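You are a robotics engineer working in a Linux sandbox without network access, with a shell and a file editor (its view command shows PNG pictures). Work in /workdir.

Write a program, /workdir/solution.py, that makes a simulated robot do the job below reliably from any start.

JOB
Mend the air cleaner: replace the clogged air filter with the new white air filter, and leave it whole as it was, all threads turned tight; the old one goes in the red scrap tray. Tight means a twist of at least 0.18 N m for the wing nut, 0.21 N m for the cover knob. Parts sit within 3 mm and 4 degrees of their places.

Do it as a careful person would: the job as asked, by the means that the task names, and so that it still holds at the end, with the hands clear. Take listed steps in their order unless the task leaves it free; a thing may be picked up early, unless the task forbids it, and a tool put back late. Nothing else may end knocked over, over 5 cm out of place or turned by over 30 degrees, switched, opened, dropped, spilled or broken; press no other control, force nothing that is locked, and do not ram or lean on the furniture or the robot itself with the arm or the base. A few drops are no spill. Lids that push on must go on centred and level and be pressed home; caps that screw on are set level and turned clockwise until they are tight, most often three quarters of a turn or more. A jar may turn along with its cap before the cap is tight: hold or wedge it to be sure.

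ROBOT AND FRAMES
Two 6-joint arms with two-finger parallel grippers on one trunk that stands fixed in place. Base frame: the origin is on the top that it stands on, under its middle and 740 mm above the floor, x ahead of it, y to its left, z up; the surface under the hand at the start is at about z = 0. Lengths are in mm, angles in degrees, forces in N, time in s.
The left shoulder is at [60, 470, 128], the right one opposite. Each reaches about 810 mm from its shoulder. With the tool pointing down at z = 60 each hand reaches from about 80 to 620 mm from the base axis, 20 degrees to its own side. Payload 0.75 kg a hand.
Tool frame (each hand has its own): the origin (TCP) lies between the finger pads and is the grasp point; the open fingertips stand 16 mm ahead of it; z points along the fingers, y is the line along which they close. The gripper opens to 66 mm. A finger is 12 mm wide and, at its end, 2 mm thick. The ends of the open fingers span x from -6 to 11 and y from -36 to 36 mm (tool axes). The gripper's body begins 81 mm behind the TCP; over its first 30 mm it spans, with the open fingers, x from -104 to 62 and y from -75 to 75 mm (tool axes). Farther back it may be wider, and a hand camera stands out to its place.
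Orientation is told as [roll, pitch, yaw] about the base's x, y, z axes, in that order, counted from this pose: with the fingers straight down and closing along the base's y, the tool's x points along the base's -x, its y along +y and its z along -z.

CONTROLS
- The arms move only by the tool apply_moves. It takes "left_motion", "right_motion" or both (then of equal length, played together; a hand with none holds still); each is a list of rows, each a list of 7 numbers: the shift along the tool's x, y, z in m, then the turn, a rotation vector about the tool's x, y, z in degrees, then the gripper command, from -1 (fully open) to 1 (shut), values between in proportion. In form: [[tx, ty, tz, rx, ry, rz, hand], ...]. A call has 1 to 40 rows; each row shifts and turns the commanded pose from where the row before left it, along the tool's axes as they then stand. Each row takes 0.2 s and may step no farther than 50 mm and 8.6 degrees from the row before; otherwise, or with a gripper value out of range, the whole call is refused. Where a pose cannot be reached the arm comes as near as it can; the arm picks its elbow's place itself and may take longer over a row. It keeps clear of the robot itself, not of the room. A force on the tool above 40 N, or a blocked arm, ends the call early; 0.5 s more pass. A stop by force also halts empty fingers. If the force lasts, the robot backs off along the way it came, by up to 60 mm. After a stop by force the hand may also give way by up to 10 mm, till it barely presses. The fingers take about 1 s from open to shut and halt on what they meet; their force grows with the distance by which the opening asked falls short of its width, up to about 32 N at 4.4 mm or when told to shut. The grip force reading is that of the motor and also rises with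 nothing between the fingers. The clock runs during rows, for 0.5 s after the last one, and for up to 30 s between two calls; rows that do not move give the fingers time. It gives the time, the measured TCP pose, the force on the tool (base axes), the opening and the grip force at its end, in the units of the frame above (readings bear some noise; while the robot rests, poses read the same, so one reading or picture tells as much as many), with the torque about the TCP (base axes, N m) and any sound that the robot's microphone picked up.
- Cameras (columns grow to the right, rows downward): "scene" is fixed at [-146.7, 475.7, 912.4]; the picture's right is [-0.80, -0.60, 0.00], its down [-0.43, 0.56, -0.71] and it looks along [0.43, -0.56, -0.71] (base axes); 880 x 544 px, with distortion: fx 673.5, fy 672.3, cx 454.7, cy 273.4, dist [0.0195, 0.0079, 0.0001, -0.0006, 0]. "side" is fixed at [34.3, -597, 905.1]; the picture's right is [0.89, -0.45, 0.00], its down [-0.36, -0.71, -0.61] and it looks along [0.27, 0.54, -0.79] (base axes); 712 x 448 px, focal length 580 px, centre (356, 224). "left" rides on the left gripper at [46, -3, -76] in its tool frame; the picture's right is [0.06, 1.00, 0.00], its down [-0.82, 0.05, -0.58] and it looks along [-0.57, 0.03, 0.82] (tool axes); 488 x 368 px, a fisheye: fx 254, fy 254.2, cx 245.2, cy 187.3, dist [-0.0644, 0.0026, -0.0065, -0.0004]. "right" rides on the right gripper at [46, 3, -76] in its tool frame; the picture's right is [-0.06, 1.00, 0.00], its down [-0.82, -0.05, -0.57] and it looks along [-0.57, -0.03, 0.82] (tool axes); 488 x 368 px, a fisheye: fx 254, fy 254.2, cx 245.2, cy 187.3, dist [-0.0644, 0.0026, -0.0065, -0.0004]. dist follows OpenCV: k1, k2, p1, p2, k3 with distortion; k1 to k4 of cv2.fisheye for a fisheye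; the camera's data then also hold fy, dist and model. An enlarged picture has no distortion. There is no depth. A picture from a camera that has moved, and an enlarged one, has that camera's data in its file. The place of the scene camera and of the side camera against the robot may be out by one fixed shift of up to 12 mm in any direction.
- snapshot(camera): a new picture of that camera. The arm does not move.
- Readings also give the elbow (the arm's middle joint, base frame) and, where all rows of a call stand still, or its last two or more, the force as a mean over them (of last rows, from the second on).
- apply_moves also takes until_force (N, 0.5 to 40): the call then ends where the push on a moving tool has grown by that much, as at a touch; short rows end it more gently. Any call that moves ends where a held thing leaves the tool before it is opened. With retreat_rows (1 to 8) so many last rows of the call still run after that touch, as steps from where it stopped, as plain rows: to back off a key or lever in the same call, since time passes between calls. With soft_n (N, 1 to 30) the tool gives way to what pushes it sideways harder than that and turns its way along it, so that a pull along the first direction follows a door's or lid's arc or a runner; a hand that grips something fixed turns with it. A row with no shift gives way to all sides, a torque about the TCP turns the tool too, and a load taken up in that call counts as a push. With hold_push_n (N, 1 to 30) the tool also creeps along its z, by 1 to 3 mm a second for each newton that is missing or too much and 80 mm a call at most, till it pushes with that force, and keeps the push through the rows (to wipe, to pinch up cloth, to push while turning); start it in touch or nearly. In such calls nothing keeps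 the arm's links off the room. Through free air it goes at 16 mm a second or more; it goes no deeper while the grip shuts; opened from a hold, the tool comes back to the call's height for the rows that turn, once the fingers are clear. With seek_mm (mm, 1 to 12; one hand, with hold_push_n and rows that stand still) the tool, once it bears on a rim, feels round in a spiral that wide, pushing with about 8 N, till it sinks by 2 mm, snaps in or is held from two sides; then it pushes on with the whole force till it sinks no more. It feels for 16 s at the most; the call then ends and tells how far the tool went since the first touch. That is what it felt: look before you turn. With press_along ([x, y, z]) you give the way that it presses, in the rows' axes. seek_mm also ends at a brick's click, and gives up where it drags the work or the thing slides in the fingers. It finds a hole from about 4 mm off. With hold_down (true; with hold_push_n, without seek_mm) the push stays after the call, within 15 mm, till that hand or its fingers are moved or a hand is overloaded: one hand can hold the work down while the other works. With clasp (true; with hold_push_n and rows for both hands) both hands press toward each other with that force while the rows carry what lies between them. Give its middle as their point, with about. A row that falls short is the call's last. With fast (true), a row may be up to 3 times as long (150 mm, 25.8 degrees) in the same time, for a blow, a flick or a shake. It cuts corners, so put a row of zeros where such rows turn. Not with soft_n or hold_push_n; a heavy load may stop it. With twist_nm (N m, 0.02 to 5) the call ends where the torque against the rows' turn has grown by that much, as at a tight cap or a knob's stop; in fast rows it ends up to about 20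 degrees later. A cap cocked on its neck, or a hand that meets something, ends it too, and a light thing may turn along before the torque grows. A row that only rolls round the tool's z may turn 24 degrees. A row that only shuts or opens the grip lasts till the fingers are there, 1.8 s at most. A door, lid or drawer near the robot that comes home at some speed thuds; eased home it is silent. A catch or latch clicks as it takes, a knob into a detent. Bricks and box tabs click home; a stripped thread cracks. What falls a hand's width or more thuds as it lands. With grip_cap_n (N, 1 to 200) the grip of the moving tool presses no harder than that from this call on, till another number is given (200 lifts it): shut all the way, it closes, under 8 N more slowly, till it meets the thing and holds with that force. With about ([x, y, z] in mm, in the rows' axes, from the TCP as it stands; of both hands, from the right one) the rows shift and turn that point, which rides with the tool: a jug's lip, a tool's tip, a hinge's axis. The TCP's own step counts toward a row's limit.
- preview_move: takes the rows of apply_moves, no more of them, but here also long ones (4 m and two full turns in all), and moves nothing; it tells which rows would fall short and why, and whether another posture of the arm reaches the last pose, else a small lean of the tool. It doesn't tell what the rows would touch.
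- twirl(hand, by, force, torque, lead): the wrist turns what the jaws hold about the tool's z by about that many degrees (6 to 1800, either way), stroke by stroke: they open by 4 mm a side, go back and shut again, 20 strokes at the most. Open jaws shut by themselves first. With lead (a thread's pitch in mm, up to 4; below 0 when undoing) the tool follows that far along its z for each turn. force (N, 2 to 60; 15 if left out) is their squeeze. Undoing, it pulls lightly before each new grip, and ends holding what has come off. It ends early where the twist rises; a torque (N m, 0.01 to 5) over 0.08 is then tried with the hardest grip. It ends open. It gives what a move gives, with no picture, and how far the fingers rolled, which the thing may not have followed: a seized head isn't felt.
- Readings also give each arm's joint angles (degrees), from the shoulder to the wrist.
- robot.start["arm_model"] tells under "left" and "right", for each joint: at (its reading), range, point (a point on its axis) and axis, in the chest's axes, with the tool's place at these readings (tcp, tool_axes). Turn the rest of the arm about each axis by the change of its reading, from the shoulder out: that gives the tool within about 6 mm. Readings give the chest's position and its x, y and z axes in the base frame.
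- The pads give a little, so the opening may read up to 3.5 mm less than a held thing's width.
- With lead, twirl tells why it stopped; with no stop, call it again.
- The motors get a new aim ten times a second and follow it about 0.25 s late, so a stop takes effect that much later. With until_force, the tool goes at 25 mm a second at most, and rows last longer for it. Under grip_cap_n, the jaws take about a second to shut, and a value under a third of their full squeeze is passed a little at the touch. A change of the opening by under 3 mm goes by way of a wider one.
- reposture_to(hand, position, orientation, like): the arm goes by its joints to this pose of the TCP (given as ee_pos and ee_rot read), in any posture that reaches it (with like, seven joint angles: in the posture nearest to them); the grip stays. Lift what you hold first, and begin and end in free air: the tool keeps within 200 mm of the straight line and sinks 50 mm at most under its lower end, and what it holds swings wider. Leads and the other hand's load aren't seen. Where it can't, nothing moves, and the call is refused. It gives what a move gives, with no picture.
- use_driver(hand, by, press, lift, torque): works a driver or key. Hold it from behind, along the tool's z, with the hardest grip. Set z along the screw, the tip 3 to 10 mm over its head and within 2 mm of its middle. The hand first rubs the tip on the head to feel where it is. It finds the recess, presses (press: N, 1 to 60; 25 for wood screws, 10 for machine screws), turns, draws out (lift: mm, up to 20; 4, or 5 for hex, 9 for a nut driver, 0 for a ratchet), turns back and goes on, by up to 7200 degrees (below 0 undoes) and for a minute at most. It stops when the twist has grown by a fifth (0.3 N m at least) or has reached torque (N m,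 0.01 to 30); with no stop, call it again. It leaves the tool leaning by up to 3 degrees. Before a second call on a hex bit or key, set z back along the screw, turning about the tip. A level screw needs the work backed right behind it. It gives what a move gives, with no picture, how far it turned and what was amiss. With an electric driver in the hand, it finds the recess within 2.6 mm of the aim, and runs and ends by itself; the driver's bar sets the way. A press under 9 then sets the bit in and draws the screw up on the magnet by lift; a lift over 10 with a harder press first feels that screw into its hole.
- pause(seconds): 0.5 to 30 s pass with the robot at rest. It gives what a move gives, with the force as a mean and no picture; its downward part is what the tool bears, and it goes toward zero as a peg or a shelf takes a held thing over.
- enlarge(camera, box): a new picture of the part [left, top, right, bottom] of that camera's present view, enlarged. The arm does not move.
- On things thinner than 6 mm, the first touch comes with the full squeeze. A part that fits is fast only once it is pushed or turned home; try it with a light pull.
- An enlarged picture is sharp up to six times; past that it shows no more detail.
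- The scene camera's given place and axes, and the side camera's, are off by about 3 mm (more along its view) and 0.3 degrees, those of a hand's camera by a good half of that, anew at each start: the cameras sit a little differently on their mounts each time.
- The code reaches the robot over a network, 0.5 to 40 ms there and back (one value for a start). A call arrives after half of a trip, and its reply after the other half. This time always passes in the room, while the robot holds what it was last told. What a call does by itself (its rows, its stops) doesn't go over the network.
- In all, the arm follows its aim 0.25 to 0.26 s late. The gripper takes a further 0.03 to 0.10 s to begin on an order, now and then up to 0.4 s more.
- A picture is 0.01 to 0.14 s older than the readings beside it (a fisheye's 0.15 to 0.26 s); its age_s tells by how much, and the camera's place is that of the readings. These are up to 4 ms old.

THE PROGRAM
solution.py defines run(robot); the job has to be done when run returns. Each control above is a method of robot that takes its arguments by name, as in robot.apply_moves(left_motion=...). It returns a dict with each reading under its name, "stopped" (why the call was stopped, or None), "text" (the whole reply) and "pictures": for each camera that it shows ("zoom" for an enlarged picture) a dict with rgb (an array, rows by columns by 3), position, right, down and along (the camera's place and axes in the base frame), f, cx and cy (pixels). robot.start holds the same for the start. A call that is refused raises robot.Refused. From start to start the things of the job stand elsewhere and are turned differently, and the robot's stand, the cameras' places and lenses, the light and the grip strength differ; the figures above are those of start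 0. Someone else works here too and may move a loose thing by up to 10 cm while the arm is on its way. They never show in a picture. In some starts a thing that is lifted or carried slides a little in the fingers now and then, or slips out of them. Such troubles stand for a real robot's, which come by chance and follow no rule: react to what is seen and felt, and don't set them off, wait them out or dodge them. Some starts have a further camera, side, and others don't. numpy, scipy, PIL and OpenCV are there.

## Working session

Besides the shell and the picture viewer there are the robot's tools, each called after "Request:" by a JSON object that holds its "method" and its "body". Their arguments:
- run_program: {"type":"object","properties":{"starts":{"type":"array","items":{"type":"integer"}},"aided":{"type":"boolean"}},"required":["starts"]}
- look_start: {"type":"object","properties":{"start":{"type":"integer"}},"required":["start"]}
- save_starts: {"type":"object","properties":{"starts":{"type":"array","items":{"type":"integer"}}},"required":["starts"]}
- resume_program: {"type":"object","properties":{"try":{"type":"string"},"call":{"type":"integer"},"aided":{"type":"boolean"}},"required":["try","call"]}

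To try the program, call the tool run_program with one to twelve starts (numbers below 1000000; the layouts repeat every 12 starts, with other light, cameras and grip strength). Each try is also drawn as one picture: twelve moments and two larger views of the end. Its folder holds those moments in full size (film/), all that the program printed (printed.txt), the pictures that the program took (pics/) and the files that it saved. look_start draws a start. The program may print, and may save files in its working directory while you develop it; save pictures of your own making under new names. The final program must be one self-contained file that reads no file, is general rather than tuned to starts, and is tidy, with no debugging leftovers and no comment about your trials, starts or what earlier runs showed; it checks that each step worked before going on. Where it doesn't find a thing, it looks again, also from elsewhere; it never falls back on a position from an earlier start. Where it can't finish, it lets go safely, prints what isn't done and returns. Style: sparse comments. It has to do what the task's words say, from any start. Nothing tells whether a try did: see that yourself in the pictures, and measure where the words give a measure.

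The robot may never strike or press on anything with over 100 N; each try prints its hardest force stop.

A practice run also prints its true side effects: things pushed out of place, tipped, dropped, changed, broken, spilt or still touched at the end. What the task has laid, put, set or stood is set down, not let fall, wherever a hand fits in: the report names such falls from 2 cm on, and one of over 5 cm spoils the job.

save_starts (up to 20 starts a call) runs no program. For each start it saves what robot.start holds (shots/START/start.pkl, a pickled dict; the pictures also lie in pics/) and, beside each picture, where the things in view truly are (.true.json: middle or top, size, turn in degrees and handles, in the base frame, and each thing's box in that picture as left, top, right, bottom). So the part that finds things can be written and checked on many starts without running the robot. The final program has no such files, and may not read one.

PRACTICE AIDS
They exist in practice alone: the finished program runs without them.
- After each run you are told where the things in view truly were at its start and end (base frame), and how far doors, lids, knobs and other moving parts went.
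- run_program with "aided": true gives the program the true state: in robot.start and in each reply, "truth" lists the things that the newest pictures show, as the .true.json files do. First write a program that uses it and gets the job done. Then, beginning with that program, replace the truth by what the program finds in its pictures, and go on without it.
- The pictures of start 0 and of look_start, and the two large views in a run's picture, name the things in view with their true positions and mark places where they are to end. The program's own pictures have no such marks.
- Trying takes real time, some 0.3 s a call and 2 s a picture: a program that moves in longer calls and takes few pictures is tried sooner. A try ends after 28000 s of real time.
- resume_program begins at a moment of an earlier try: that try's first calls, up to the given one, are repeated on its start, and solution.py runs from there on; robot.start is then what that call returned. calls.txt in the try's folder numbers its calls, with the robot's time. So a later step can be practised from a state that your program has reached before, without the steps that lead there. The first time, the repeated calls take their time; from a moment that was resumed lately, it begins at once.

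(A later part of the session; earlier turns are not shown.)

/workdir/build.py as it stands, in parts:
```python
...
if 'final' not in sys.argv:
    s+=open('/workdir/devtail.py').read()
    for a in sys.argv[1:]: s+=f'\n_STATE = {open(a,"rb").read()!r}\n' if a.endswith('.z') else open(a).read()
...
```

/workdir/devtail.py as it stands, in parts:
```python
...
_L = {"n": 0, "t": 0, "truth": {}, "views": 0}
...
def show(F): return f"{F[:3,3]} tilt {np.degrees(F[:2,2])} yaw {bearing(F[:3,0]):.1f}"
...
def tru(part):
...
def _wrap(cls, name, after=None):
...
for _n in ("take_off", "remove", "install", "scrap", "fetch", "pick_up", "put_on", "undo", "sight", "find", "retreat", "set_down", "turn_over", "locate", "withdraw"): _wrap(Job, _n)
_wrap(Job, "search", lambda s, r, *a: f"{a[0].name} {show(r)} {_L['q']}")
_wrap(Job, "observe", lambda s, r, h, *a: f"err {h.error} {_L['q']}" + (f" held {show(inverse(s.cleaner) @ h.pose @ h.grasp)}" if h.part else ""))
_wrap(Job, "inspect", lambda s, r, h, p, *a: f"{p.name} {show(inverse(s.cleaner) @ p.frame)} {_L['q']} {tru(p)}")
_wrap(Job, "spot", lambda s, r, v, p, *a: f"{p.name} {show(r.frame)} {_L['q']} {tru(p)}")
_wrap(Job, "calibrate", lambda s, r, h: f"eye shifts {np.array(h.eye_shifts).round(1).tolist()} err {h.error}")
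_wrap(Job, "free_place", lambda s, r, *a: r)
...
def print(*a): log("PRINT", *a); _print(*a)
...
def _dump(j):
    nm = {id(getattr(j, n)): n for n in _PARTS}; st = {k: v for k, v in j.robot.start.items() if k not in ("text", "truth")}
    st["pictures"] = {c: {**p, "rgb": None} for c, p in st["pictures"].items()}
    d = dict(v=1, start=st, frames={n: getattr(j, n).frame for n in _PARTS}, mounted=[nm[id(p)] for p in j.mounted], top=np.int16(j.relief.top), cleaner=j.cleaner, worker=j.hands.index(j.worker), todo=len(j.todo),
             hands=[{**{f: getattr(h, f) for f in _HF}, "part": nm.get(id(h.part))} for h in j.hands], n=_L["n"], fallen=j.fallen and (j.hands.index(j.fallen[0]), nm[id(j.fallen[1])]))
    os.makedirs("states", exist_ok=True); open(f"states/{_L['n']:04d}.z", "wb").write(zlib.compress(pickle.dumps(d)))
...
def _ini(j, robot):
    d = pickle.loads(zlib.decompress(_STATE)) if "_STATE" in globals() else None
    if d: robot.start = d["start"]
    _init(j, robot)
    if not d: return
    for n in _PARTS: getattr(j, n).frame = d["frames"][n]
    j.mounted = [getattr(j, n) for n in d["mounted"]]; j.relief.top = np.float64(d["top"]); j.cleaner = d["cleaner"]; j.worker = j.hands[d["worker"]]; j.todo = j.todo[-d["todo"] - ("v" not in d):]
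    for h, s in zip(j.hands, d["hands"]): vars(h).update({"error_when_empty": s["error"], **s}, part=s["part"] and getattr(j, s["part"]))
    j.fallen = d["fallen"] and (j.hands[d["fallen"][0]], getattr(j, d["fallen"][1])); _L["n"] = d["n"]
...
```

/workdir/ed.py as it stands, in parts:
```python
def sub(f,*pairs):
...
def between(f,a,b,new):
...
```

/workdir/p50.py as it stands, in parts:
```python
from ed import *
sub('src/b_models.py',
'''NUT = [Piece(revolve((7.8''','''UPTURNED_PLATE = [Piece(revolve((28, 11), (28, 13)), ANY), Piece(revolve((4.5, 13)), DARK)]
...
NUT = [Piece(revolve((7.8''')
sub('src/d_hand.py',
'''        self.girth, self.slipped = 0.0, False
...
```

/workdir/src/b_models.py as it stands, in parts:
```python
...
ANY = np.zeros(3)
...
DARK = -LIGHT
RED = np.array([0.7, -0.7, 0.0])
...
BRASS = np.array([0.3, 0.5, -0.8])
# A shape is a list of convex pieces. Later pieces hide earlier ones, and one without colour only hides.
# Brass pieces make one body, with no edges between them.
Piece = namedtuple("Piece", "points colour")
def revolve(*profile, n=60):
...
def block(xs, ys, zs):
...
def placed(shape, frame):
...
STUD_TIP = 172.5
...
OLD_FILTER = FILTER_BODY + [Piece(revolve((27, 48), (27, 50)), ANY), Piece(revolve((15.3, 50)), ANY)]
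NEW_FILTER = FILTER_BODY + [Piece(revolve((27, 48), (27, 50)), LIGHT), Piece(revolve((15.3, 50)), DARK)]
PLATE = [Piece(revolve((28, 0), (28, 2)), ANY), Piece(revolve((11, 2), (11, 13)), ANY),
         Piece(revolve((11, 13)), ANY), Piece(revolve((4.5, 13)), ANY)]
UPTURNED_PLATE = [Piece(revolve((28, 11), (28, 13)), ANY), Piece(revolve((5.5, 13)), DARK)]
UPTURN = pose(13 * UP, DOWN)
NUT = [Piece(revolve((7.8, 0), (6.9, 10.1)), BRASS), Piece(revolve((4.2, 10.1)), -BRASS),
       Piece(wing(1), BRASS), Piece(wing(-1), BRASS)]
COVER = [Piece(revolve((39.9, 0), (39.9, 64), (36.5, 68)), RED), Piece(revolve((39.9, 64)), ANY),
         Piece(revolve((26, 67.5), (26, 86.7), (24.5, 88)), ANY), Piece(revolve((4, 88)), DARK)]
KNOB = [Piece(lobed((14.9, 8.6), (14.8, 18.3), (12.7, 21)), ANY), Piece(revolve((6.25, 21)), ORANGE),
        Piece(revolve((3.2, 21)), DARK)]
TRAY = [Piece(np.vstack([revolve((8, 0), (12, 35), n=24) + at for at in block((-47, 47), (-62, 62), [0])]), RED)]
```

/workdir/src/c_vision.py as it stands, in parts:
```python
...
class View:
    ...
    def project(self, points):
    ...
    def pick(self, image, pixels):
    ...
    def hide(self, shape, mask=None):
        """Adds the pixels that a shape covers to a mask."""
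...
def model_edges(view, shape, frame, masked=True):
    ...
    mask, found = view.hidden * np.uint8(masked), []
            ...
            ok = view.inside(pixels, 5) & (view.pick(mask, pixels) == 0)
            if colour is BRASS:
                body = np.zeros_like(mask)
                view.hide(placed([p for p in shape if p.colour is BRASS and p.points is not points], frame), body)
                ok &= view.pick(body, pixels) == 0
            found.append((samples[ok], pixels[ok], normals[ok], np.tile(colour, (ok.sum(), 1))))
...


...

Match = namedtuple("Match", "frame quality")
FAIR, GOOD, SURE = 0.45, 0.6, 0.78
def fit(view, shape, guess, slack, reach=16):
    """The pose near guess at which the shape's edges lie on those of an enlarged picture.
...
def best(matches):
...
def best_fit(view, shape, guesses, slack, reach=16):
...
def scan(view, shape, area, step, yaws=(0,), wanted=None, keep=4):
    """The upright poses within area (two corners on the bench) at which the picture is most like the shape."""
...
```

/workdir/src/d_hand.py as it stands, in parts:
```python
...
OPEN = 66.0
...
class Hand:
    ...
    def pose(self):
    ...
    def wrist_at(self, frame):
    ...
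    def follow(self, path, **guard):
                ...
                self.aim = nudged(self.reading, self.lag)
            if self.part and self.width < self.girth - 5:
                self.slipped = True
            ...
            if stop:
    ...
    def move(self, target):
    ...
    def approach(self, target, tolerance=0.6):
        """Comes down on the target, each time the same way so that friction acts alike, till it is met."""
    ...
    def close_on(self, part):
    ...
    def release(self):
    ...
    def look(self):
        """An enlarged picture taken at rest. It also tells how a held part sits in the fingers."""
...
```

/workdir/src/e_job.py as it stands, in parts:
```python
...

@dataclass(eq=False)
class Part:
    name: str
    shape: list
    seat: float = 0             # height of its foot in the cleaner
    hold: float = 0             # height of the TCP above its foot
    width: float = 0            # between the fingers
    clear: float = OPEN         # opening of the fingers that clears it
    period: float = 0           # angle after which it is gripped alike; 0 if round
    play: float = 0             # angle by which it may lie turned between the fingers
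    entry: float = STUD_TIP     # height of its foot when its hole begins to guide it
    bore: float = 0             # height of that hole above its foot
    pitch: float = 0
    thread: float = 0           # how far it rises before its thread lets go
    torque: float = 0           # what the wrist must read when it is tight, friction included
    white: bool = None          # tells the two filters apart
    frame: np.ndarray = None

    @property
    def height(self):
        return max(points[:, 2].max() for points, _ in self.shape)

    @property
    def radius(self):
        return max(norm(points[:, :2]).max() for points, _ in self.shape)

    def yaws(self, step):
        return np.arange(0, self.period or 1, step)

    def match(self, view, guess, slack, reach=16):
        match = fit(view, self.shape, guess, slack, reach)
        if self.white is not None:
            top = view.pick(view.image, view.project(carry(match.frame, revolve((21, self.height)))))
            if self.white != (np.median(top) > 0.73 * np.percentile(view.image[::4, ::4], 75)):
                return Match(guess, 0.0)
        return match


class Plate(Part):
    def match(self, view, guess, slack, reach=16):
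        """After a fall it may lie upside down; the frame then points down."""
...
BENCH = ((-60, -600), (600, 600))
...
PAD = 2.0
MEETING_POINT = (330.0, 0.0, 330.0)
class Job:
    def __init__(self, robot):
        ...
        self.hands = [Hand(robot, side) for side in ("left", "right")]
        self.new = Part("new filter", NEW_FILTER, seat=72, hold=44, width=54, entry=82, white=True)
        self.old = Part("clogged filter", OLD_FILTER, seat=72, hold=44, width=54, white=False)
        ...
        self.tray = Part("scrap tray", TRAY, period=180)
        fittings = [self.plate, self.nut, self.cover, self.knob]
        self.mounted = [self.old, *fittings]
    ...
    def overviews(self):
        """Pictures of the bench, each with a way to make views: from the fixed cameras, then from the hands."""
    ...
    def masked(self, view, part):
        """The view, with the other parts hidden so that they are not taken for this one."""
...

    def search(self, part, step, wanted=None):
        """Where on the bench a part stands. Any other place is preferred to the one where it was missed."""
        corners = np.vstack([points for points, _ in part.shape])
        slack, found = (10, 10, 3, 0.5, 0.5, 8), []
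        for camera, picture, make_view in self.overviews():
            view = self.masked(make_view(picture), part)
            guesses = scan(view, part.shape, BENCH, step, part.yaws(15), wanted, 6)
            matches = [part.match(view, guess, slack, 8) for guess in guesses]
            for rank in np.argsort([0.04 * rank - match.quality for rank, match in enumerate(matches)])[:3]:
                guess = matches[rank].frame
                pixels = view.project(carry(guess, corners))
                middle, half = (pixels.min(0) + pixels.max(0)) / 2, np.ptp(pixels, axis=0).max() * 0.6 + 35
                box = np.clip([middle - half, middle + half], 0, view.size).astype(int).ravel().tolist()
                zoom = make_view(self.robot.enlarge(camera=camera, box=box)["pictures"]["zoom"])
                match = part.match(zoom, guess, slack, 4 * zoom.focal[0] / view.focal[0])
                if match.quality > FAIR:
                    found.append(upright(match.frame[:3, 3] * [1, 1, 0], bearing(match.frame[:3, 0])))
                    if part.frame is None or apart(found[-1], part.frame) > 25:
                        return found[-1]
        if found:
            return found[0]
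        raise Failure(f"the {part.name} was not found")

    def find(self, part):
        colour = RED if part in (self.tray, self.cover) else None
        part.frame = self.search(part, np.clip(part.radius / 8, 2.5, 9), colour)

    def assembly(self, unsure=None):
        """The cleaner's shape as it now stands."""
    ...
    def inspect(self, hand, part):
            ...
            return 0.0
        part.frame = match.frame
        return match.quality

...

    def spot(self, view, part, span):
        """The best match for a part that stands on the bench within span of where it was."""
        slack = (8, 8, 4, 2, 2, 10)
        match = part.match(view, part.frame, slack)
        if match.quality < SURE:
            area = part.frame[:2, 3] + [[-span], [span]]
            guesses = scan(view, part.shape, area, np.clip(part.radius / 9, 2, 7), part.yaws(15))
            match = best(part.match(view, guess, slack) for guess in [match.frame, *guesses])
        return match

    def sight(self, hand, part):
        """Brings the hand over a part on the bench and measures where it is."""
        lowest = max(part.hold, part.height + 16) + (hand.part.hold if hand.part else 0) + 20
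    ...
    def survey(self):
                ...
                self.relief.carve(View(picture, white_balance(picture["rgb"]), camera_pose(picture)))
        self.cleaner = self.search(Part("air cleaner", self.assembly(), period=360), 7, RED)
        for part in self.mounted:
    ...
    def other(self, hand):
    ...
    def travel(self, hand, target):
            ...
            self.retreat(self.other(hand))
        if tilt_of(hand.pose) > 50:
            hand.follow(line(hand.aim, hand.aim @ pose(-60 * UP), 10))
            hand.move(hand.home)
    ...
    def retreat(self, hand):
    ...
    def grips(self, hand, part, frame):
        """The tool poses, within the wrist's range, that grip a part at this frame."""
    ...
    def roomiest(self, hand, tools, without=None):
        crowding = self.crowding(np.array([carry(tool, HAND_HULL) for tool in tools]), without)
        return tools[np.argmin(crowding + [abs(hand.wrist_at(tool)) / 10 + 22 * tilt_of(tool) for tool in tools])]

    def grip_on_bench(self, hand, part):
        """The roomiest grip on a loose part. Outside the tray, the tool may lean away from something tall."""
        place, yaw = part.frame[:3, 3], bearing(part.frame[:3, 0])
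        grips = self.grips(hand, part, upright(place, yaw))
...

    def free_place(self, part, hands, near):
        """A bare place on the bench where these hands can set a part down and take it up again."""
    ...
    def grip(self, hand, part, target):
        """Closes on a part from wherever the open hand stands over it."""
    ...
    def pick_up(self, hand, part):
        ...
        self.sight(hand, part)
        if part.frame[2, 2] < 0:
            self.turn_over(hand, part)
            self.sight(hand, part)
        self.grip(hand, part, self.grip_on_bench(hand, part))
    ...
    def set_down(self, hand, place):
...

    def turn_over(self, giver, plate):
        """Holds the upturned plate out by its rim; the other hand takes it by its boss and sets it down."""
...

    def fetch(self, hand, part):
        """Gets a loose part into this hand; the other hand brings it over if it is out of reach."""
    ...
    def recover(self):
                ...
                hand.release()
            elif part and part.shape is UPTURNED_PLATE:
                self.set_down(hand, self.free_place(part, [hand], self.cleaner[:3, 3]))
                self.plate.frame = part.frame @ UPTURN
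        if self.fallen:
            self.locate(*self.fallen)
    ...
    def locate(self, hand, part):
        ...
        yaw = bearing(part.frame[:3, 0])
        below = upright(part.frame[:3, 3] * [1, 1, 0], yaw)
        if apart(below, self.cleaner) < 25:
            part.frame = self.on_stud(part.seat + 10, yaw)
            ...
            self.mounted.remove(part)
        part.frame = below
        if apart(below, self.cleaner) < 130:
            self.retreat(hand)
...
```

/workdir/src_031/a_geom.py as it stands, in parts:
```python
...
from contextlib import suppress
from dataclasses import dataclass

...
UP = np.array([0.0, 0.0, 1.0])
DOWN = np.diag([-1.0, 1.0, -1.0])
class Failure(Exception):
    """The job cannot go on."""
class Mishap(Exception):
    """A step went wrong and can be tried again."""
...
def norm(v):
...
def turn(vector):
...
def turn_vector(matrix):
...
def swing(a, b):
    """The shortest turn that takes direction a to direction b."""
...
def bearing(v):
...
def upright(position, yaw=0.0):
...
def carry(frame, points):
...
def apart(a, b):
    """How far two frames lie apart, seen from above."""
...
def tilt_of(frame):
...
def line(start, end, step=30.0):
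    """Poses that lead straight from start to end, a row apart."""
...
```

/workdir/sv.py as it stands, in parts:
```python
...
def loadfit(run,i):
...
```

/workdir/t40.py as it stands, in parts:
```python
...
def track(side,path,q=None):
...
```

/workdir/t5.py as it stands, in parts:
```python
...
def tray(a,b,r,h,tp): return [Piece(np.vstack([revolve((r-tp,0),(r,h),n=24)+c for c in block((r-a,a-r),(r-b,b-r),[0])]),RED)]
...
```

View /workdir/runs/033_start158/film.png

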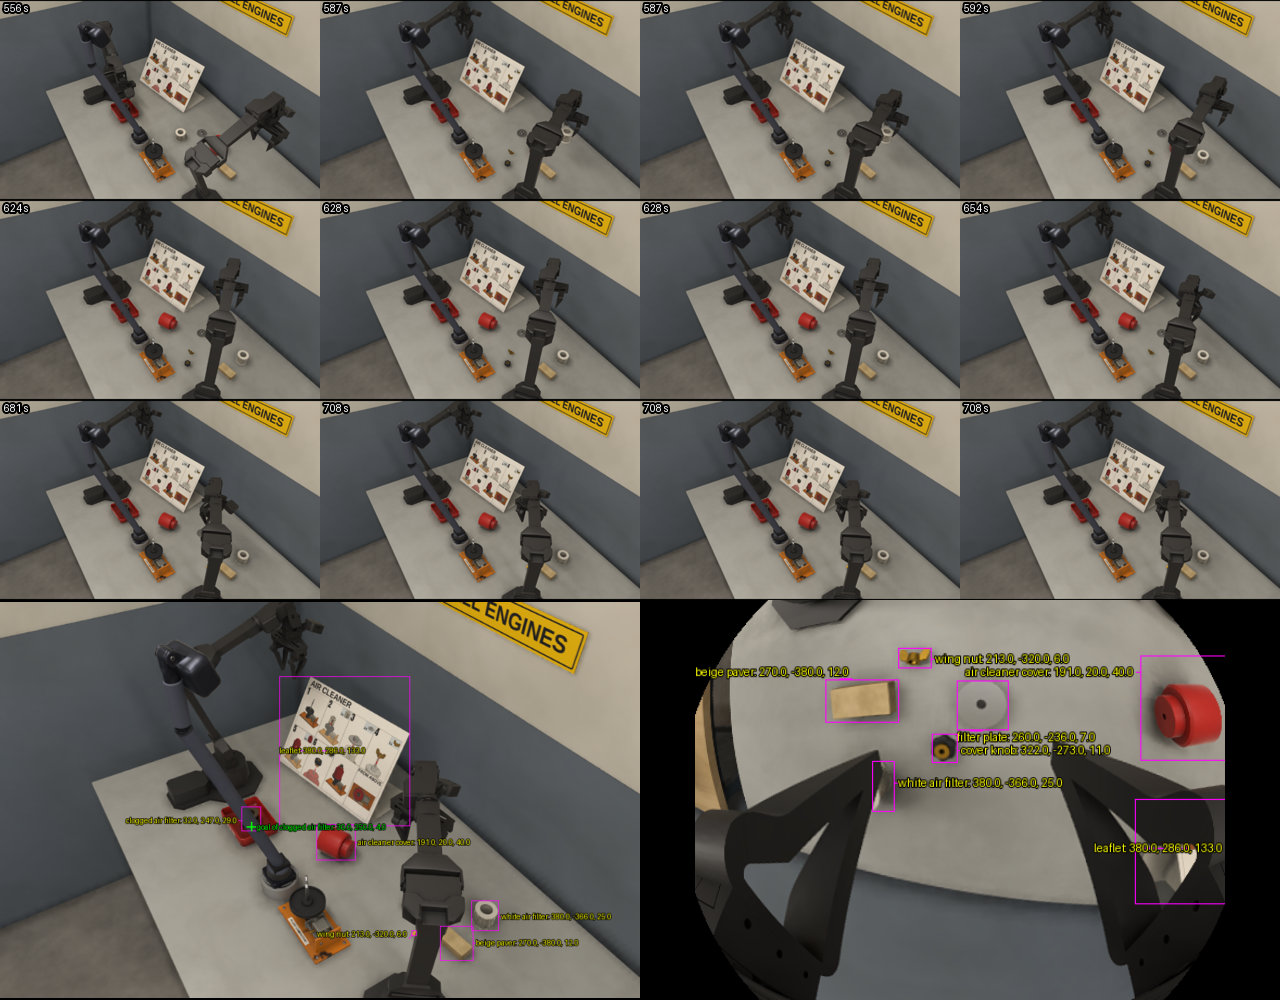

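```bash
cd /workdir; cat t40.py | cut -c1-220; sed -n '/def grips/,/def roomiest/p' src/e_job.py; W=200 ./lg.sh 033_start158 420 445 "spot|feel|approach|until|search" 
```

```text
from dv import *
from scipy.optimize import least_squares
st=pickle.load(open('/workdir/shots/0/start.pkl','rb')); ch=np.array(st['chest position'])
def fk(side,q):
    m=st['arm_model'][side]; T=np.eye(4)
    for a,p,q0,qi in zip(m['axis'],m['point'],m['at'],q):
        T=T@pose(p,turn(np.array(a)*(qi-q0)))@pose(-np.array(p))
    return pose(ch)@T@pose(m['tcp'],np.array(m['tool_axes']).T)
def track(side,path,q=None):
    q=np.array(st['arm_model'][side]['at'] if q is None else q,float); out=[]
    for F in path:
        q=least_squares(lambda x:np.r_[change_between(fk(side,x),F),1e-3*(x-q)],q).x; out.append(q)
    return np.array(out)
if __name__=='__main__':
  for side,s in (('left',1),('right',-1)):
    home=pose((300,470*s,330),DOWN)
    for X,Z in ((250,330),(330,330),(180,330)):
      for roll in (0,90,-90,180):
        level=pose((X,40*s,Z),turn((-90*s,0,0))@DOWN@turn(UP*roll))
        Q=track(side,line(home,level))
        print(side,X,Z,'roll',roll,'x',level[:3,0].round(),'z',level[:3,2].round(),'end',Q[-1].round(),'min|q5|',np.abs(Q[:,5]).min().round(),'max',np.abs(Q[:,[4,6]]).max(0).round(),'step',np.abs(np.diff(Q,axis=0)).max()
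    def grips(self, hand, part, frame):
        """The tool poses, within the wrist's range, that grip a part at this frame."""
        options = [frame @ upright(UP * part.hold, yaw) @ pose((PAD, 0, 0), DOWN)
                   for yaw in np.arange(0, 360, part.period or 15)]
        return [grip for grip in options if abs(hand.wrist_at(grip)) < 160]

    def crowding(self, hulls, without=None):
        """How deep the points of each hull lie in or near things."""
        return sum(weight * np.clip(self.heights(margin, without)(hulls) - hulls[..., 2], 0, 30).sum(-1)
                   for margin, weight in ((0, 4), (15, 1.5), (35, 0.5)))

    def roomiest(self, hand, tools, without=None):
[428 596] r 5 d[-0.9 -0.4 16.4] {'until_force': np.float64(11.0)} p[370.2,-371.8,105.5] q6 -14.0 F[0.7,1.2,3.4] T4 w66.1 
[428 596] feel: False z 105.2
[430 597] spot: new filter [397.0 -346.7 1.6] tilt [-4.1 -4.9] yaw -1.2 q100 (best of 4) TRUE [381.0,-365.0] foot 0.0 yaw -2.0 tilt 0
[435 605] approach: miss [0.2 0.5 -0.0 0.2 -0.0 0.0] lag [1.6 0.8 -13.0 -0.2 0.1 -0.1]
[436 606] r 7 d[-2.0 1.0 27.9] {'until_force': np.float64(8.0)} p[387.3,-356.9,62.5] q6 32.3 F[0.9,0.3,1.4] T-1 w66.1 STOP5 the force on the tool changed by as much as was asked
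[437 608] r 5 d[-1.2 0.6 16.5] {'until_force': np.float64(8.0)} p[387.6,-356.7,62.5] q6 32.2 F[0.6,0.0,2.1] T-1 w66.1 STOP3 the force on the tool changed by as much as was asked
[437 608] feel: True z 62.2
[444 614] spot: cover [333.3 -227.4 -0.5] tilt [-3.0 -4.8] yaw -44.7 q95 TRUE [320.0,-248.0] foot 0.0 yaw -136.0 tilt 0
```

```bash
cd /workdir; cat > t46.py <<'E'
from t40 import *
for side,s in (('left',1),):
    home=pose((300,470*s,330),DOWN)
    for lean in (90,45):
      for name,roll,y in (('giver cam up',-90,0),('giver cam down',90,0),('taker',0,60),('taker far',0,140)):
        for X,Z in ((330,330),(300,300)):
          level=pose((X,y*s,Z+(y if lean==45 else 0)),turn((-lean*s,0,0))@DOWN@turn(UP*roll*s))
          Q=track(side,line(home,level))
          print(lean,name,X,Z,'end',Q[-1].round(),'min|q5|',np.abs(Q[:,5]).min().round(),'max',np.abs(Q[:,[4,6]]).max(0).round(),'step',np.abs(np.diff(Q,axis=0)).max().round())
E
python3 t46.py
```

```text
90 giver cam up 330 330 end [ 45.   7.  -0. 100. 107.  47.  66.] min|q5| 47.0 max [107.  74.] step 10.0
90 giver cam up 300 300 end [ 48.   5.   0. 109. 115.  47.  56.] min|q5| 47.0 max [115.  69.] step 12.0
90 giver cam down 330 330 end [  45.    7.    0.  100.  106.   47. -114.] min|q5| 37.0 max [106. 114.] step 14.0
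90 giver cam down 300 300 end [  48.    5.   -0.  109.  114.   47. -124.] min|q5| 33.0 max [114. 124.] step 17.0
90 taker 330 330 end [ 38.  -0.   0. 109. 104.  55. -24.] min|q5| 55.0 max [104.  24.] step 11.0
90 taker 300 300 end [ 41.  -2.  -0. 118. 111.  54. -33.] min|q5| 53.0 max [111.  33.] step 13.0
90 taker far 330 330 end [ 26.  -8.   0. 118.  99.  66. -22.] min|q5| 66.0 max [99. 22.] step 11.0
90 taker far 300 300 end [ 28. -10.   0. 127. 104.  65. -30.] min|q5| 65.0 max [104.  30.] step 12.0
45 giver cam up 330 330 end [ 51.  15.  -0.  62.  29.  68. 138.] min|q5| 68.0 max [ 31. 138.] step 11.0
45 giver cam up 300 300 end [ 54.   9.   0.  75.  29.  60. 137.] min|q5| 60.0 max [ 31. 137.] step 11.0
45 giver cam down 330 330 end [ 51.  15.   0.  62.  29.  68. -42.] min|q5| 68.0 max [29. 42.] step 6.0
45 giver cam down 300 300 end [ 54.   9.  -0.  75.  29.  60. -43.] min|q5| 60.0 max [29. 43.] step 6.0
45 taker 330 330 end [45.  9.  0. 59. 31. 79. 48.] min|q5| 79.0 max [31. 48.] step 5.0
45 taker 300 300 end [48.  2.  0. 73. 30. 71. 47.] min|q5| 71.0 max [30. 47.] step 5.0
45 taker far 330 330 end [35.  8. -0. 41. 36. 99. 51.] min|q5| 99.0 max [36. 51.] step 6.0
45 taker far 300 300 end [38. -3. -0. 62. 34. 89. 47.] min|q5| 89.0 max [34. 47.] step 5.0
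```

```bash
cd /workdir; grep -E "spot: cover" runs/031_start157/log.txt | sed -n '2,8p' | cut -c1-120; ls runs/031_start157/fits | awk '$1>"0740"' | head -20 | tr '\n' ' '
```

```text
[743 1020]   spot: cover [ 259.29 -201.03   -2.86] tilt [ 4.68 -0.3 ] yaw 4.7 q19 view 743 (best of 2) 
[746 1023]   spot: cover [323.63 -95.93   0.7 ] tilt [0.61 0.33] yaw -0.4 q34 view 746 (best of 5) 
[759 1033]   spot: cover [316.52 -58.29   3.11] tilt [0.95 0.31] yaw -4.0 q29 view 759 (best of 2) 
[762 1035]   spot: cover [313.26 -47.93   5.26] tilt [1.48 2.76] yaw -0.4 q72 view 762 (best of 5) 
[765 1038]   spot: cover [313.19 -45.99  18.41] tilt [2.3  1.45] yaw 1.8 q47 view 765 (best of 2) 
[768 1040]   spot: cover [312.51 -47.77  12.64] tilt [2.51 1.66] yaw -2.3 q62 view 768 (best of 5) 
[771 1043]   spot: cover [317.38 -43.91  16.1 ] tilt [-1.44 -0.46] yaw 3.9 q53 view 771 (best of 2) 
0743.pkl 0746.pkl 0750.pkl 0751.pkl 0752.pkl 0754.pkl 0759.pkl 0762.pkl 0765.pkl 0768.pkl 0771.pkl 0774.pkl 0777.pkl 0780.pkl 0785.pkl 0786.pkl 0787.pkl 0789.pkl 0790.pkl 0791.pkl 
```

```bash
cd /workdir; python3 sv.py 031_start157 762 765 771 751
```

```text
(no output)
```

View /workdir/pics/m.png

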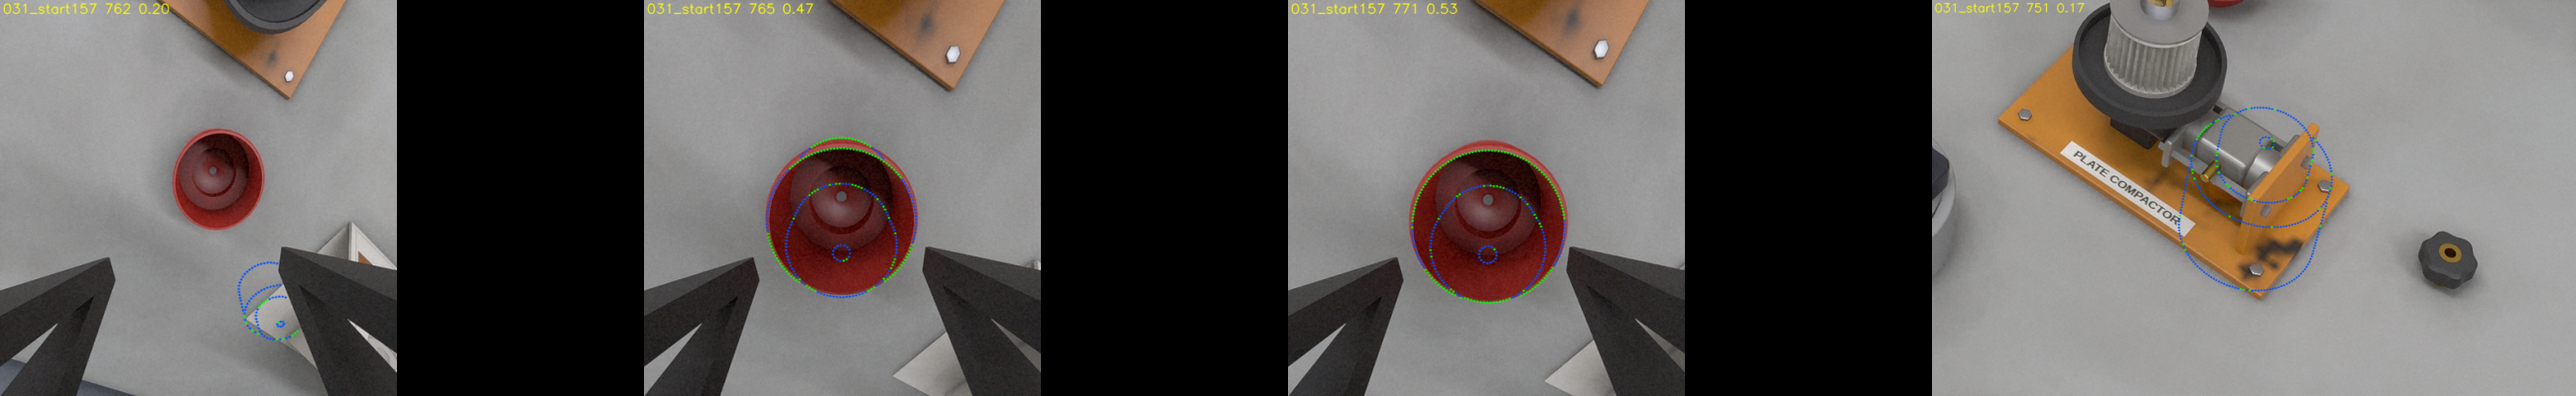

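```bash
cd /workdir; python3 - <<'E'
from ed import *
sub('src/a_geom.py','from dataclasses import dataclass','from dataclasses import dataclass, replace')
sub('src/b_models.py',
'# Brass pieces make one body, with no edges between them.','# Brass pieces make one body, with no edges between them, and so do red ones.',
'''UPTURNED_PLATE = [Piece(revolve((28, 11), (28, 13)), ANY), Piece(revolve((5.5, 13)), DARK)]
UPTURN = pose(13 * UP, DOWN)
''','',
'''for at in block((-47, 47), (-62, 62), [0])]), RED)]
''','''for at in block((-47, 47), (-62, 62), [0])]), RED)]

# Toppled parts: where the upright frame comes to lie, and what is seen of them.
FILTER_LAID = pose((-25, 0, 27), turn((0, 90, 0)))
LAID_FILTER = placed([Piece(revolve((25, 3), (25, 47)), ANY), Piece(revolve((27, 0), (27, 2)), ANY),
                      Piece(revolve((27, 48), (27, 50)), ANY)], FILTER_LAID)
PLATE_UPTURNED = pose(13 * UP, DOWN)
UPTURNED_PLATE = [Piece(revolve((28, 11), (28, 13)), ANY), Piece(revolve((5.5, 13)), DARK)]
COVER_BODY = [Piece(COVER[0].points, RED), Piece(COVER[2].points, RED)]
COVER_LAID = pose((-81, 0, 39.9), turn((0, 90, 0)))
LAID_COVER = placed(COVER_BODY, COVER_LAID)
COVER_UPTURNED = pose(88 * UP, DOWN)
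UPTURNED_COVER = placed([*COVER_BODY, Piece(revolve((37.5, 0)), DARK)], COVER_UPTURNED)
''')
sub('src/c_vision.py',
'''            if colour is BRASS:
                body = np.zeros_like(mask)
                view.hide(placed([p for p in shape if p.colour is BRASS and p.points is not points], frame), body)
''','''            if colour is BRASS or colour is RED:
                body = np.zeros_like(mask)
                view.hide(placed([p for p in shape if p.colour is colour and p.points is not points], frame), body)
''',
'Match = namedtuple("Match", "frame quality")','Match = namedtuple("Match", "frame quality posture", defaults=[None])')
sub('src/d_hand.py',
'''            if self.part and self.width < self.girth - 5:''','''            if self.part and (self.width < self.girth - 5 or "left the tool" in str(stop)):''')

between('src/e_job.py','@dataclass(eq=False)\nclass Part:','BENCH = ','''@dataclass(eq=False)
class Posture:
    """A way in which a part rests, and how it is then gripped."""
    shape: list
    hold: float = 0             # height of the TCP above its foot
    width: float = 0            # between the fingers
    clear: float = OPEN         # opening of the fingers that clears it
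    period: float = 0           # angle after which it is gripped alike; 0 if round
    play: float = 0             # angle by which it may lie turned between the fingers
    aside: float = 0            # how far the grip lies off its axis
    white: bool = None          # tells the two filters apart
    toppled: np.ndarray = None  # where the upright frame has come to lie

    @property
    def height(self):
        return max(points[:, 2].max() for points, _ in self.shape)

    @property
    def radius(self):
        return max(norm(points[:, :2]).max() for points, _ in self.shape)

    def yaws(self, step):
        return np.arange(0, self.period or 1, step)

    def match(self, view, guess, slack, reach=16):
        frame, quality, _ = fit(view, self.shape, guess, slack, reach)
        plausible = frame[2, 3] > -8
        if self.white is not None:
            top = view.pick(view.image, view.project(carry(frame, revolve((21, self.height)))))
            plausible &= self.white == (np.median(top) > 0.73 * np.percentile(view.image[::4, ::4], 75))
        return Match(frame, quality, self) if plausible else Match(guess, 0.0, self)


@dataclass(eq=False)
class Part:
    """A thing of the job. It takes its shape and grip from its present posture."""
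    name: str
    upright: Posture
    others: tuple = ()          # the postures in which a fall may leave it
    seat: float = 0             # height of its foot in the cleaner
    entry: float = STUD_TIP     # height of its foot when its hole begins to guide it
    bore: float = 0             # height of that hole above its foot
    pitch: float = 0
    thread: float = 0           # how far it rises before its thread lets go
    torque: float = 0           # what the wrist must read when it is tight, friction included
    frame: np.ndarray = None
    posture: Posture = None
    dropped: bool = False

    def __post_init__(self):
        self.posture = self.posture or self.upright

    def __getattr__(self, name):
        return getattr(self.posture, name)

    def candidates(self, view, area, step, wanted=None, keep=4):
        """Likely frames within an area of the bench, in each posture that the part may be in."""
        return [(rank, guess, posture) for posture in ((self.upright, *self.others) if self.dropped else [self.posture])
                for rank, guess in enumerate(scan(view, posture.shape, area, step, posture.yaws(15), wanted, keep))]


''')
between('src/e_job.py','        self.new = Part("new filter"','        fittings = ','''        laid_filter = Posture(LAID_FILTER, hold=32, width=53, period=180, toppled=FILTER_LAID)
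        upturned_plate = Posture(UPTURNED_PLATE, hold=21, width=56, toppled=PLATE_UPTURNED)
        laid_cover = Posture(LAID_COVER, hold=45, width=51, period=360, toppled=COVER_LAID)
        upturned_cover = Posture(UPTURNED_COVER, hold=85, width=2.5, clear=26, aside=38.7, toppled=COVER_UPTURNED)
        self.new = Part("new filter", Posture(NEW_FILTER, hold=44, width=54, white=True), (laid_filter,),
                        seat=72, entry=82)
        self.old = Part("clogged filter", Posture(OLD_FILTER, hold=44, width=54, white=False), (laid_filter,), seat=72)
        self.plate = Part("filter plate", Posture(PLATE, hold=19.5, width=22, clear=40), (upturned_plate,), seat=122)
        self.nut = Part("wing nut", Posture(NUT, hold=21, width=15, clear=46, period=180, play=25),
                        seat=135, pitch=1.25, thread=7.5, torque=0.33)
        self.cover = Part("cover", Posture(COVER, hold=90, width=51), (laid_cover, upturned_cover),
                          seat=72, entry=87.5, bore=85)
        self.knob = Part("cover knob", Posture(KNOB, hold=22, width=28, clear=44, period=60),
                         seat=160, pitch=1.0, thread=7.0, torque=0.37)
        self.tray = Part("scrap tray", Posture(TRAY, period=180))
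''')
between('src/e_job.py','    def search(self, part','    def assembly(','''    def search(self, part, step, wanted=None):
        """Where on the bench a part rests. Any other place is preferred to the one where it was missed."""
        slack, found = (10, 10, 3, 0.5, 0.5, 8), []
        for camera, picture, make_view in self.overviews():
            view = self.masked(make_view(picture), part)
            ranked = [(rank, posture.match(view, guess, slack, 8))
                      for rank, guess, posture in part.candidates(view, BENCH, step, wanted, 6)]
            for _, (guess, _, posture) in sorted(ranked, key=lambda item: 0.04 * item[0] - item[1].quality)[:3]:
                pixels = view.project(carry(guess, np.vstack([points for points, _ in posture.shape])))
                middle, half = (pixels.min(0) + pixels.max(0)) / 2, np.ptp(pixels, axis=0).max() * 0.6 + 35
                box = np.clip([middle - half, middle + half], 0, view.size).astype(int).ravel().tolist()
                zoom = make_view(self.robot.enlarge(camera=camera, box=box)["pictures"]["zoom"])
                frame, quality, _ = posture.match(zoom, guess, slack, 4 * zoom.focal[0] / view.focal[0])
                if quality > FAIR:
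                    found.append(Match(upright(frame[:3, 3] * [1, 1, 0], bearing(frame[:3, 0])), quality, posture))
                    if part.frame is None or apart(frame, part.frame) > 25:
                        return found[-1]
        if found:
            return found[0]
        raise Failure(f"the {part.name} was not found")

    def find(self, part):
        colour = RED if part in (self.tray, self.cover) else None
        part.frame, _, part.posture = self.search(part, np.clip(part.radius / 8, 2.5, 9), colour)

''')
between('src/e_job.py','    def spot(self','    def sight(','''    def spot(self, view, part, span):
        """The best match for a part that rests on the bench within span of where it was."""
        slack = (8, 8, 4, 2, 2, 10)
        match = part.match(view, part.frame, slack)
        if match.quality < SURE or part.dropped:
            area = part.frame[:2, 3] + [[-span], [span]]
            candidates = part.candidates(view, area, np.clip(part.upright.radius / 9, 2, 7))
            match = best(posture.match(view, guess, slack)
                         for _, guess, posture in [(0, match.frame, match.posture), *candidates])
        return match

''')
sub('src/e_job.py',
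'''                    part.frame = match.frame
                    if span < 100''','''                    part.frame, _, part.posture = match
                    if span < 100''',
'''self.search(Part("air cleaner", self.assembly(), period=360), 7, RED)''','''self.search(Part("air cleaner", Posture(self.assembly(), period=360)), 7, RED).frame''',
'''        if tilt_of(hand.pose) > 50:
''','''        if tilt_of(hand.pose) > 35 and hand.pose[2, 3] > MEETING_POINT[2] - 40:
''',
'''pose((PAD, 0, 0), DOWN)
                   for yaw in np.arange(0, 360, part.period or 15)]
        return [grip for grip in options if abs(hand.wrist_at(grip)) < 160]
''','''pose((PAD, part.aside, 0), DOWN)
                   for yaw in np.arange(0, 360, part.period or 15)]
        return [grip for grip in options if abs(hand.wrist_at(grip)) < 160] or options
''',
'''        return tools[np.argmin(crowding + [abs(hand.wrist_at(tool)) / 10 + 22 * tilt_of(tool) for tool in tools])]
''','''        effort = [abs(hand.wrist_at(tool)) / 10 + 440 * (tilt_of(tool) > 12) for tool in tools]
        return tools[np.argmin(crowding + effort)]
''')
between('src/e_job.py','        place, yaw = part.frame[:3, 3], bearing(part.frame[:3, 0])','    def free_place(','''        grips = self.grips(hand, part, part.frame)
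        if part.toppled is None and apart(part.frame, self.tray.frame) > self.tray.radius:
            leans = [pose(8 * UP, turn((0, angle, 0))) @ pose(-8 * UP) for angle in (-20, 20)]
            for play in {-part.play, 0, part.play}:
                frame = part.frame @ upright((0, 0, 0), play)
                grips += [grip @ lean for grip in self.grips(hand, part, frame) for lean in leans]
        return self.roomiest(hand, grips, part)

''')
sub('src/e_job.py','''        if part.frame[2, 2] < 0:
            self.turn_over(hand, part)
''','''        part.dropped = False
        if part.toppled is not None:
            self.turn_over(hand, part)
''')
between('src/e_job.py','    def turn_over(','    def fetch(','''    def turn_over(self, giver, part):
        """Holds a toppled part out; the other hand takes it by its top and sets it down upright."""
        taker, side = self.other(giver), np.sign(giver.shoulder[1])
        self.grip(giver, part, self.grip_on_bench(giver, part))
        self.retreat(giver)
        facing = turn((side * norm(turn_vector(part.toppled[:3, :3])) / 2, 0, 0))
        giver.move(pose(MEETING_POINT, facing.T @ DOWN @ turn(90 * side * UP)))
        ends = [giver.held @ upright((0, 0, 0), yaw) @ part.toppled for yaw in range(0, 360, part.period or 360)]
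        held = max(ends, key=lambda end: end[:3, 2] @ facing[:, 2])
        frame = pose(held[:3, 3], swing(facing[:, 2], held[:3, 2]) @ facing)
        taker.opening = OPEN
        for distance in (60, 25, 1.5):
            taker.approach(frame @ pose((PAD, 0, part.upright.hold + distance), DOWN), 1.2)
            guesses = [frame @ pose(offset) for offset in block(range(-24, 25, 12), range(-24, 25, 12), [0])]
            frame, quality, _ = best_fit(taker.look(), part.upright.shape, guesses, (8, 8, 8, 5, 5, 1), 30)
            if quality < FAIR:
                raise Mishap(f"the {taker.side} hand did not see the {part.name}")
        if not taker.close_on(replace(part, frame=frame, posture=part.upright)):
            raise Mishap(f"the {taker.side} hand missed the {part.name}")
        giver.release()
        taker.part, part.posture = part, part.upright
        self.set_down(taker, self.free_place(part, [giver, taker], frame[:3, 3] * [1, 0, 0]))

''')
sub('src/e_job.py','''            elif part and part.shape is UPTURNED_PLATE:
                self.set_down(hand, self.free_place(part, [hand], self.cleaner[:3, 3]))
                self.plate.frame = part.frame @ UPTURN
''','''            elif part and part.toppled is not None:
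                self.set_down(hand, self.free_place(part, [hand], self.cleaner[:3, 3]))
''',
'''        below = upright(part.frame[:3, 3] * [1, 1, 0], yaw)
''','''        below, part.posture = upright(part.frame[:3, 3] * [1, 1, 0], yaw), part.upright
''',
'''        part.frame = below
''','''        part.frame, part.dropped = below, True
''')
sub('devtail.py',
'''f"{a[0].name} {show(r)} {_L['q']}")''','''f"{a[0].name} {PN(a[0], r)} {show(r.frame)} q{r.quality*100:.0f} {_L['n']}")
def PN(p, m): return "" if m.posture is p.upright else f"POSTURE{p.others.index(m.posture) + 1}"''',
'''f"{p.name} {show(r.frame)} {_L['q']} {tru(p)}")
_wrap(Job, "calibrate"''','''f"{p.name} {PN(p, r)} {show(r.frame)} {_L['q']} {tru(p)}")
_wrap(Job, "calibrate"''',
'''mounted=[nm[id(p)] for p in j.mounted], top''','''postures={n: ([getattr(j, n).upright, *getattr(j, n).others].index(getattr(j, n).posture), getattr(j, n).dropped) for n in _PARTS}, mounted=[nm[id(p)] for p in j.mounted], top''',
'''    for n in _PARTS: getattr(j, n).frame = d["frames"][n]
''','''    for n in _PARTS: getattr(j, n).frame = d["frames"][n]
    for n, (k, dropped) in d.get("postures", {}).items(): p = getattr(j, n); p.posture, p.dropped = [p.upright, *p.others][k], dropped
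''')
E
awk 'length>120' src/*.py; python3 build.py; cat > t47.py <<'E'
from sv import *
for i in (762,765,768,771):
    v,d=loadfit('031_start157',i); s,F,q,h,vf=max(d['fits'],key=lambda f:f[2]); v.hidden=h; v.frame=vf
    for r in (37,37.5,38):
        sh=placed([*COVER_BODY, Piece(revolve((r, 0)), DARK)], COVER_UPTURNED)
        m=best_fit(v,sh,scan(v,sh,np.array([[270,-90],[350,-10]]),4.4),(8,8,4,2,2,10)); print(i,r,show(m.frame),round(m.quality,2))
    m=best_fit(v,LAID_COVER,scan(v,LAID_COVER,np.array([[270,-90],[350,-10]]),4.4,range(0,360,15)),(8,8,4,2,2,10)); print(i,'laid',show(m.frame),round(m.quality,2))
E
python3 t47.py
```

```text
762 37 [312.94 -47.84  -3.81] [-0.33 -0.11  0.37] 0.94
762 37.5 [312.79 -47.97  -4.69] [-0.62  0.17  1.6 ] 1.0
762 38 [312.6  -48.17  -6.69] [-1.02  0.54  2.16] 0.96
762 laid [281.48 -19.45   0.89] [ -0.06  -0.   149.3 ] 0.16
765 37 [313.56 -46.37  -2.86] [-0.56 -0.38  4.27] 0.69
765 37.5 [313.29 -46.41  -2.84] [-0.67 -0.01  1.6 ] 0.86
765 38 [313.05 -46.51  -3.48] [-0.9   0.5   1.32] 0.82
765 laid [306.04  -0.4    3.07] [  3.51  -1.89 123.74] 0.27
768 37 [312.67 -47.88  -3.37] [-0.41 -0.22  0.36] 0.97
768 37.5 [312.48 -47.92  -4.39] [-0.55  0.13 -1.44] 1.0
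768 38 [312.21 -47.97  -6.41] [-0.74  0.64 -2.02] 0.95
768 laid [315.02  -9.49 -10.05] [-1.52  1.39 87.5 ] 0.21
771 37 [313.35 -46.59  -2.91] [-0.57 -0.32 -0.33] 0.67
771 37.5 [313.09 -46.67  -2.87] [-0.73  0.05  0.32] 0.84
771 38 [312.87 -46.82  -3.46] [-0.98  0.55  1.04] 0.8
771 laid [305.64  -1.37   3.6 ] [  2.74  -1.82 124.46] 0.27
```

```bash
cd /workdir; python3 - <<'E'
from ed import *
sub('src/b_models.py','''COVER_BODY = [Piece(COVER[0].points, RED), Piece(COVER[2].points, RED)]''','''COVER_BODY = [Piece(revolve((39.6, 0), (39.6, 64), (36.5, 68)), RED), Piece(COVER[2].points, RED)]''',
'revolve((37.5, 0))','revolve((37.2, 0))')
E
python3 build.py runs/031_start157/states/0737.z
```

```text
(no output)
```

Request:
{"method": "resume_program", "body": {"try": "031_start157", "call": 737, "aided": true}}

```text
start 157: the program ran to its end; ended at 1481 s after 302 calls; force stops 0; side effects: none; picture: runs/034_start157/film.png
truly, at the start (base frame, mm): white air filter middle [145.0, 151.0, 25.0], turned 64.0 degrees; air cleaner cover middle [160.0, -80.0, 116.0], turned -90.0 degrees; cover knob middle [160.0, -80.0, 170.0], turned -90.0 degrees; red scrap tray top [180.0, 300.0, 4.0], turned -90.0 degrees; leaflet middle [396.0, 327.0, 133.0], turned -99.0 degrees; beige paver middle [420.0, -330.0, 12.0], turned -82.0 degrees; red scrap tray middle [180.0, 300.0, 18.0], turned -90.0 degrees
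truly, at the end (base frame, mm): white air filter middle [160.0, -80.0, 97.0], turned -116.0 degrees; air cleaner cover middle [160.0, -80.0, 116.0], turned 102.0 degrees; cover knob middle [160.0, -80.0, 170.0], turned -15.0 degrees; clogged air filter middle [172.0, 292.0, 29.0], turned 91.0 degrees; red scrap tray top [180.0, 300.0, 4.0], turned -90.0 degrees; leaflet middle [396.0, 327.0, 133.0], turned -99.0 degrees; beige paver middle [420.0, -330.0, 12.0], turned -82.0 degrees; red scrap tray middle [180.0, 300.0, 18.0], turned -90.0 degrees
Trying again: the left hand missed the cover
cover: 1.0 mm off its seat
cover knob: 0.8 mm off its seat, tight at 0.40 N m
calls 1039 t 1481.3 cpu 21
```

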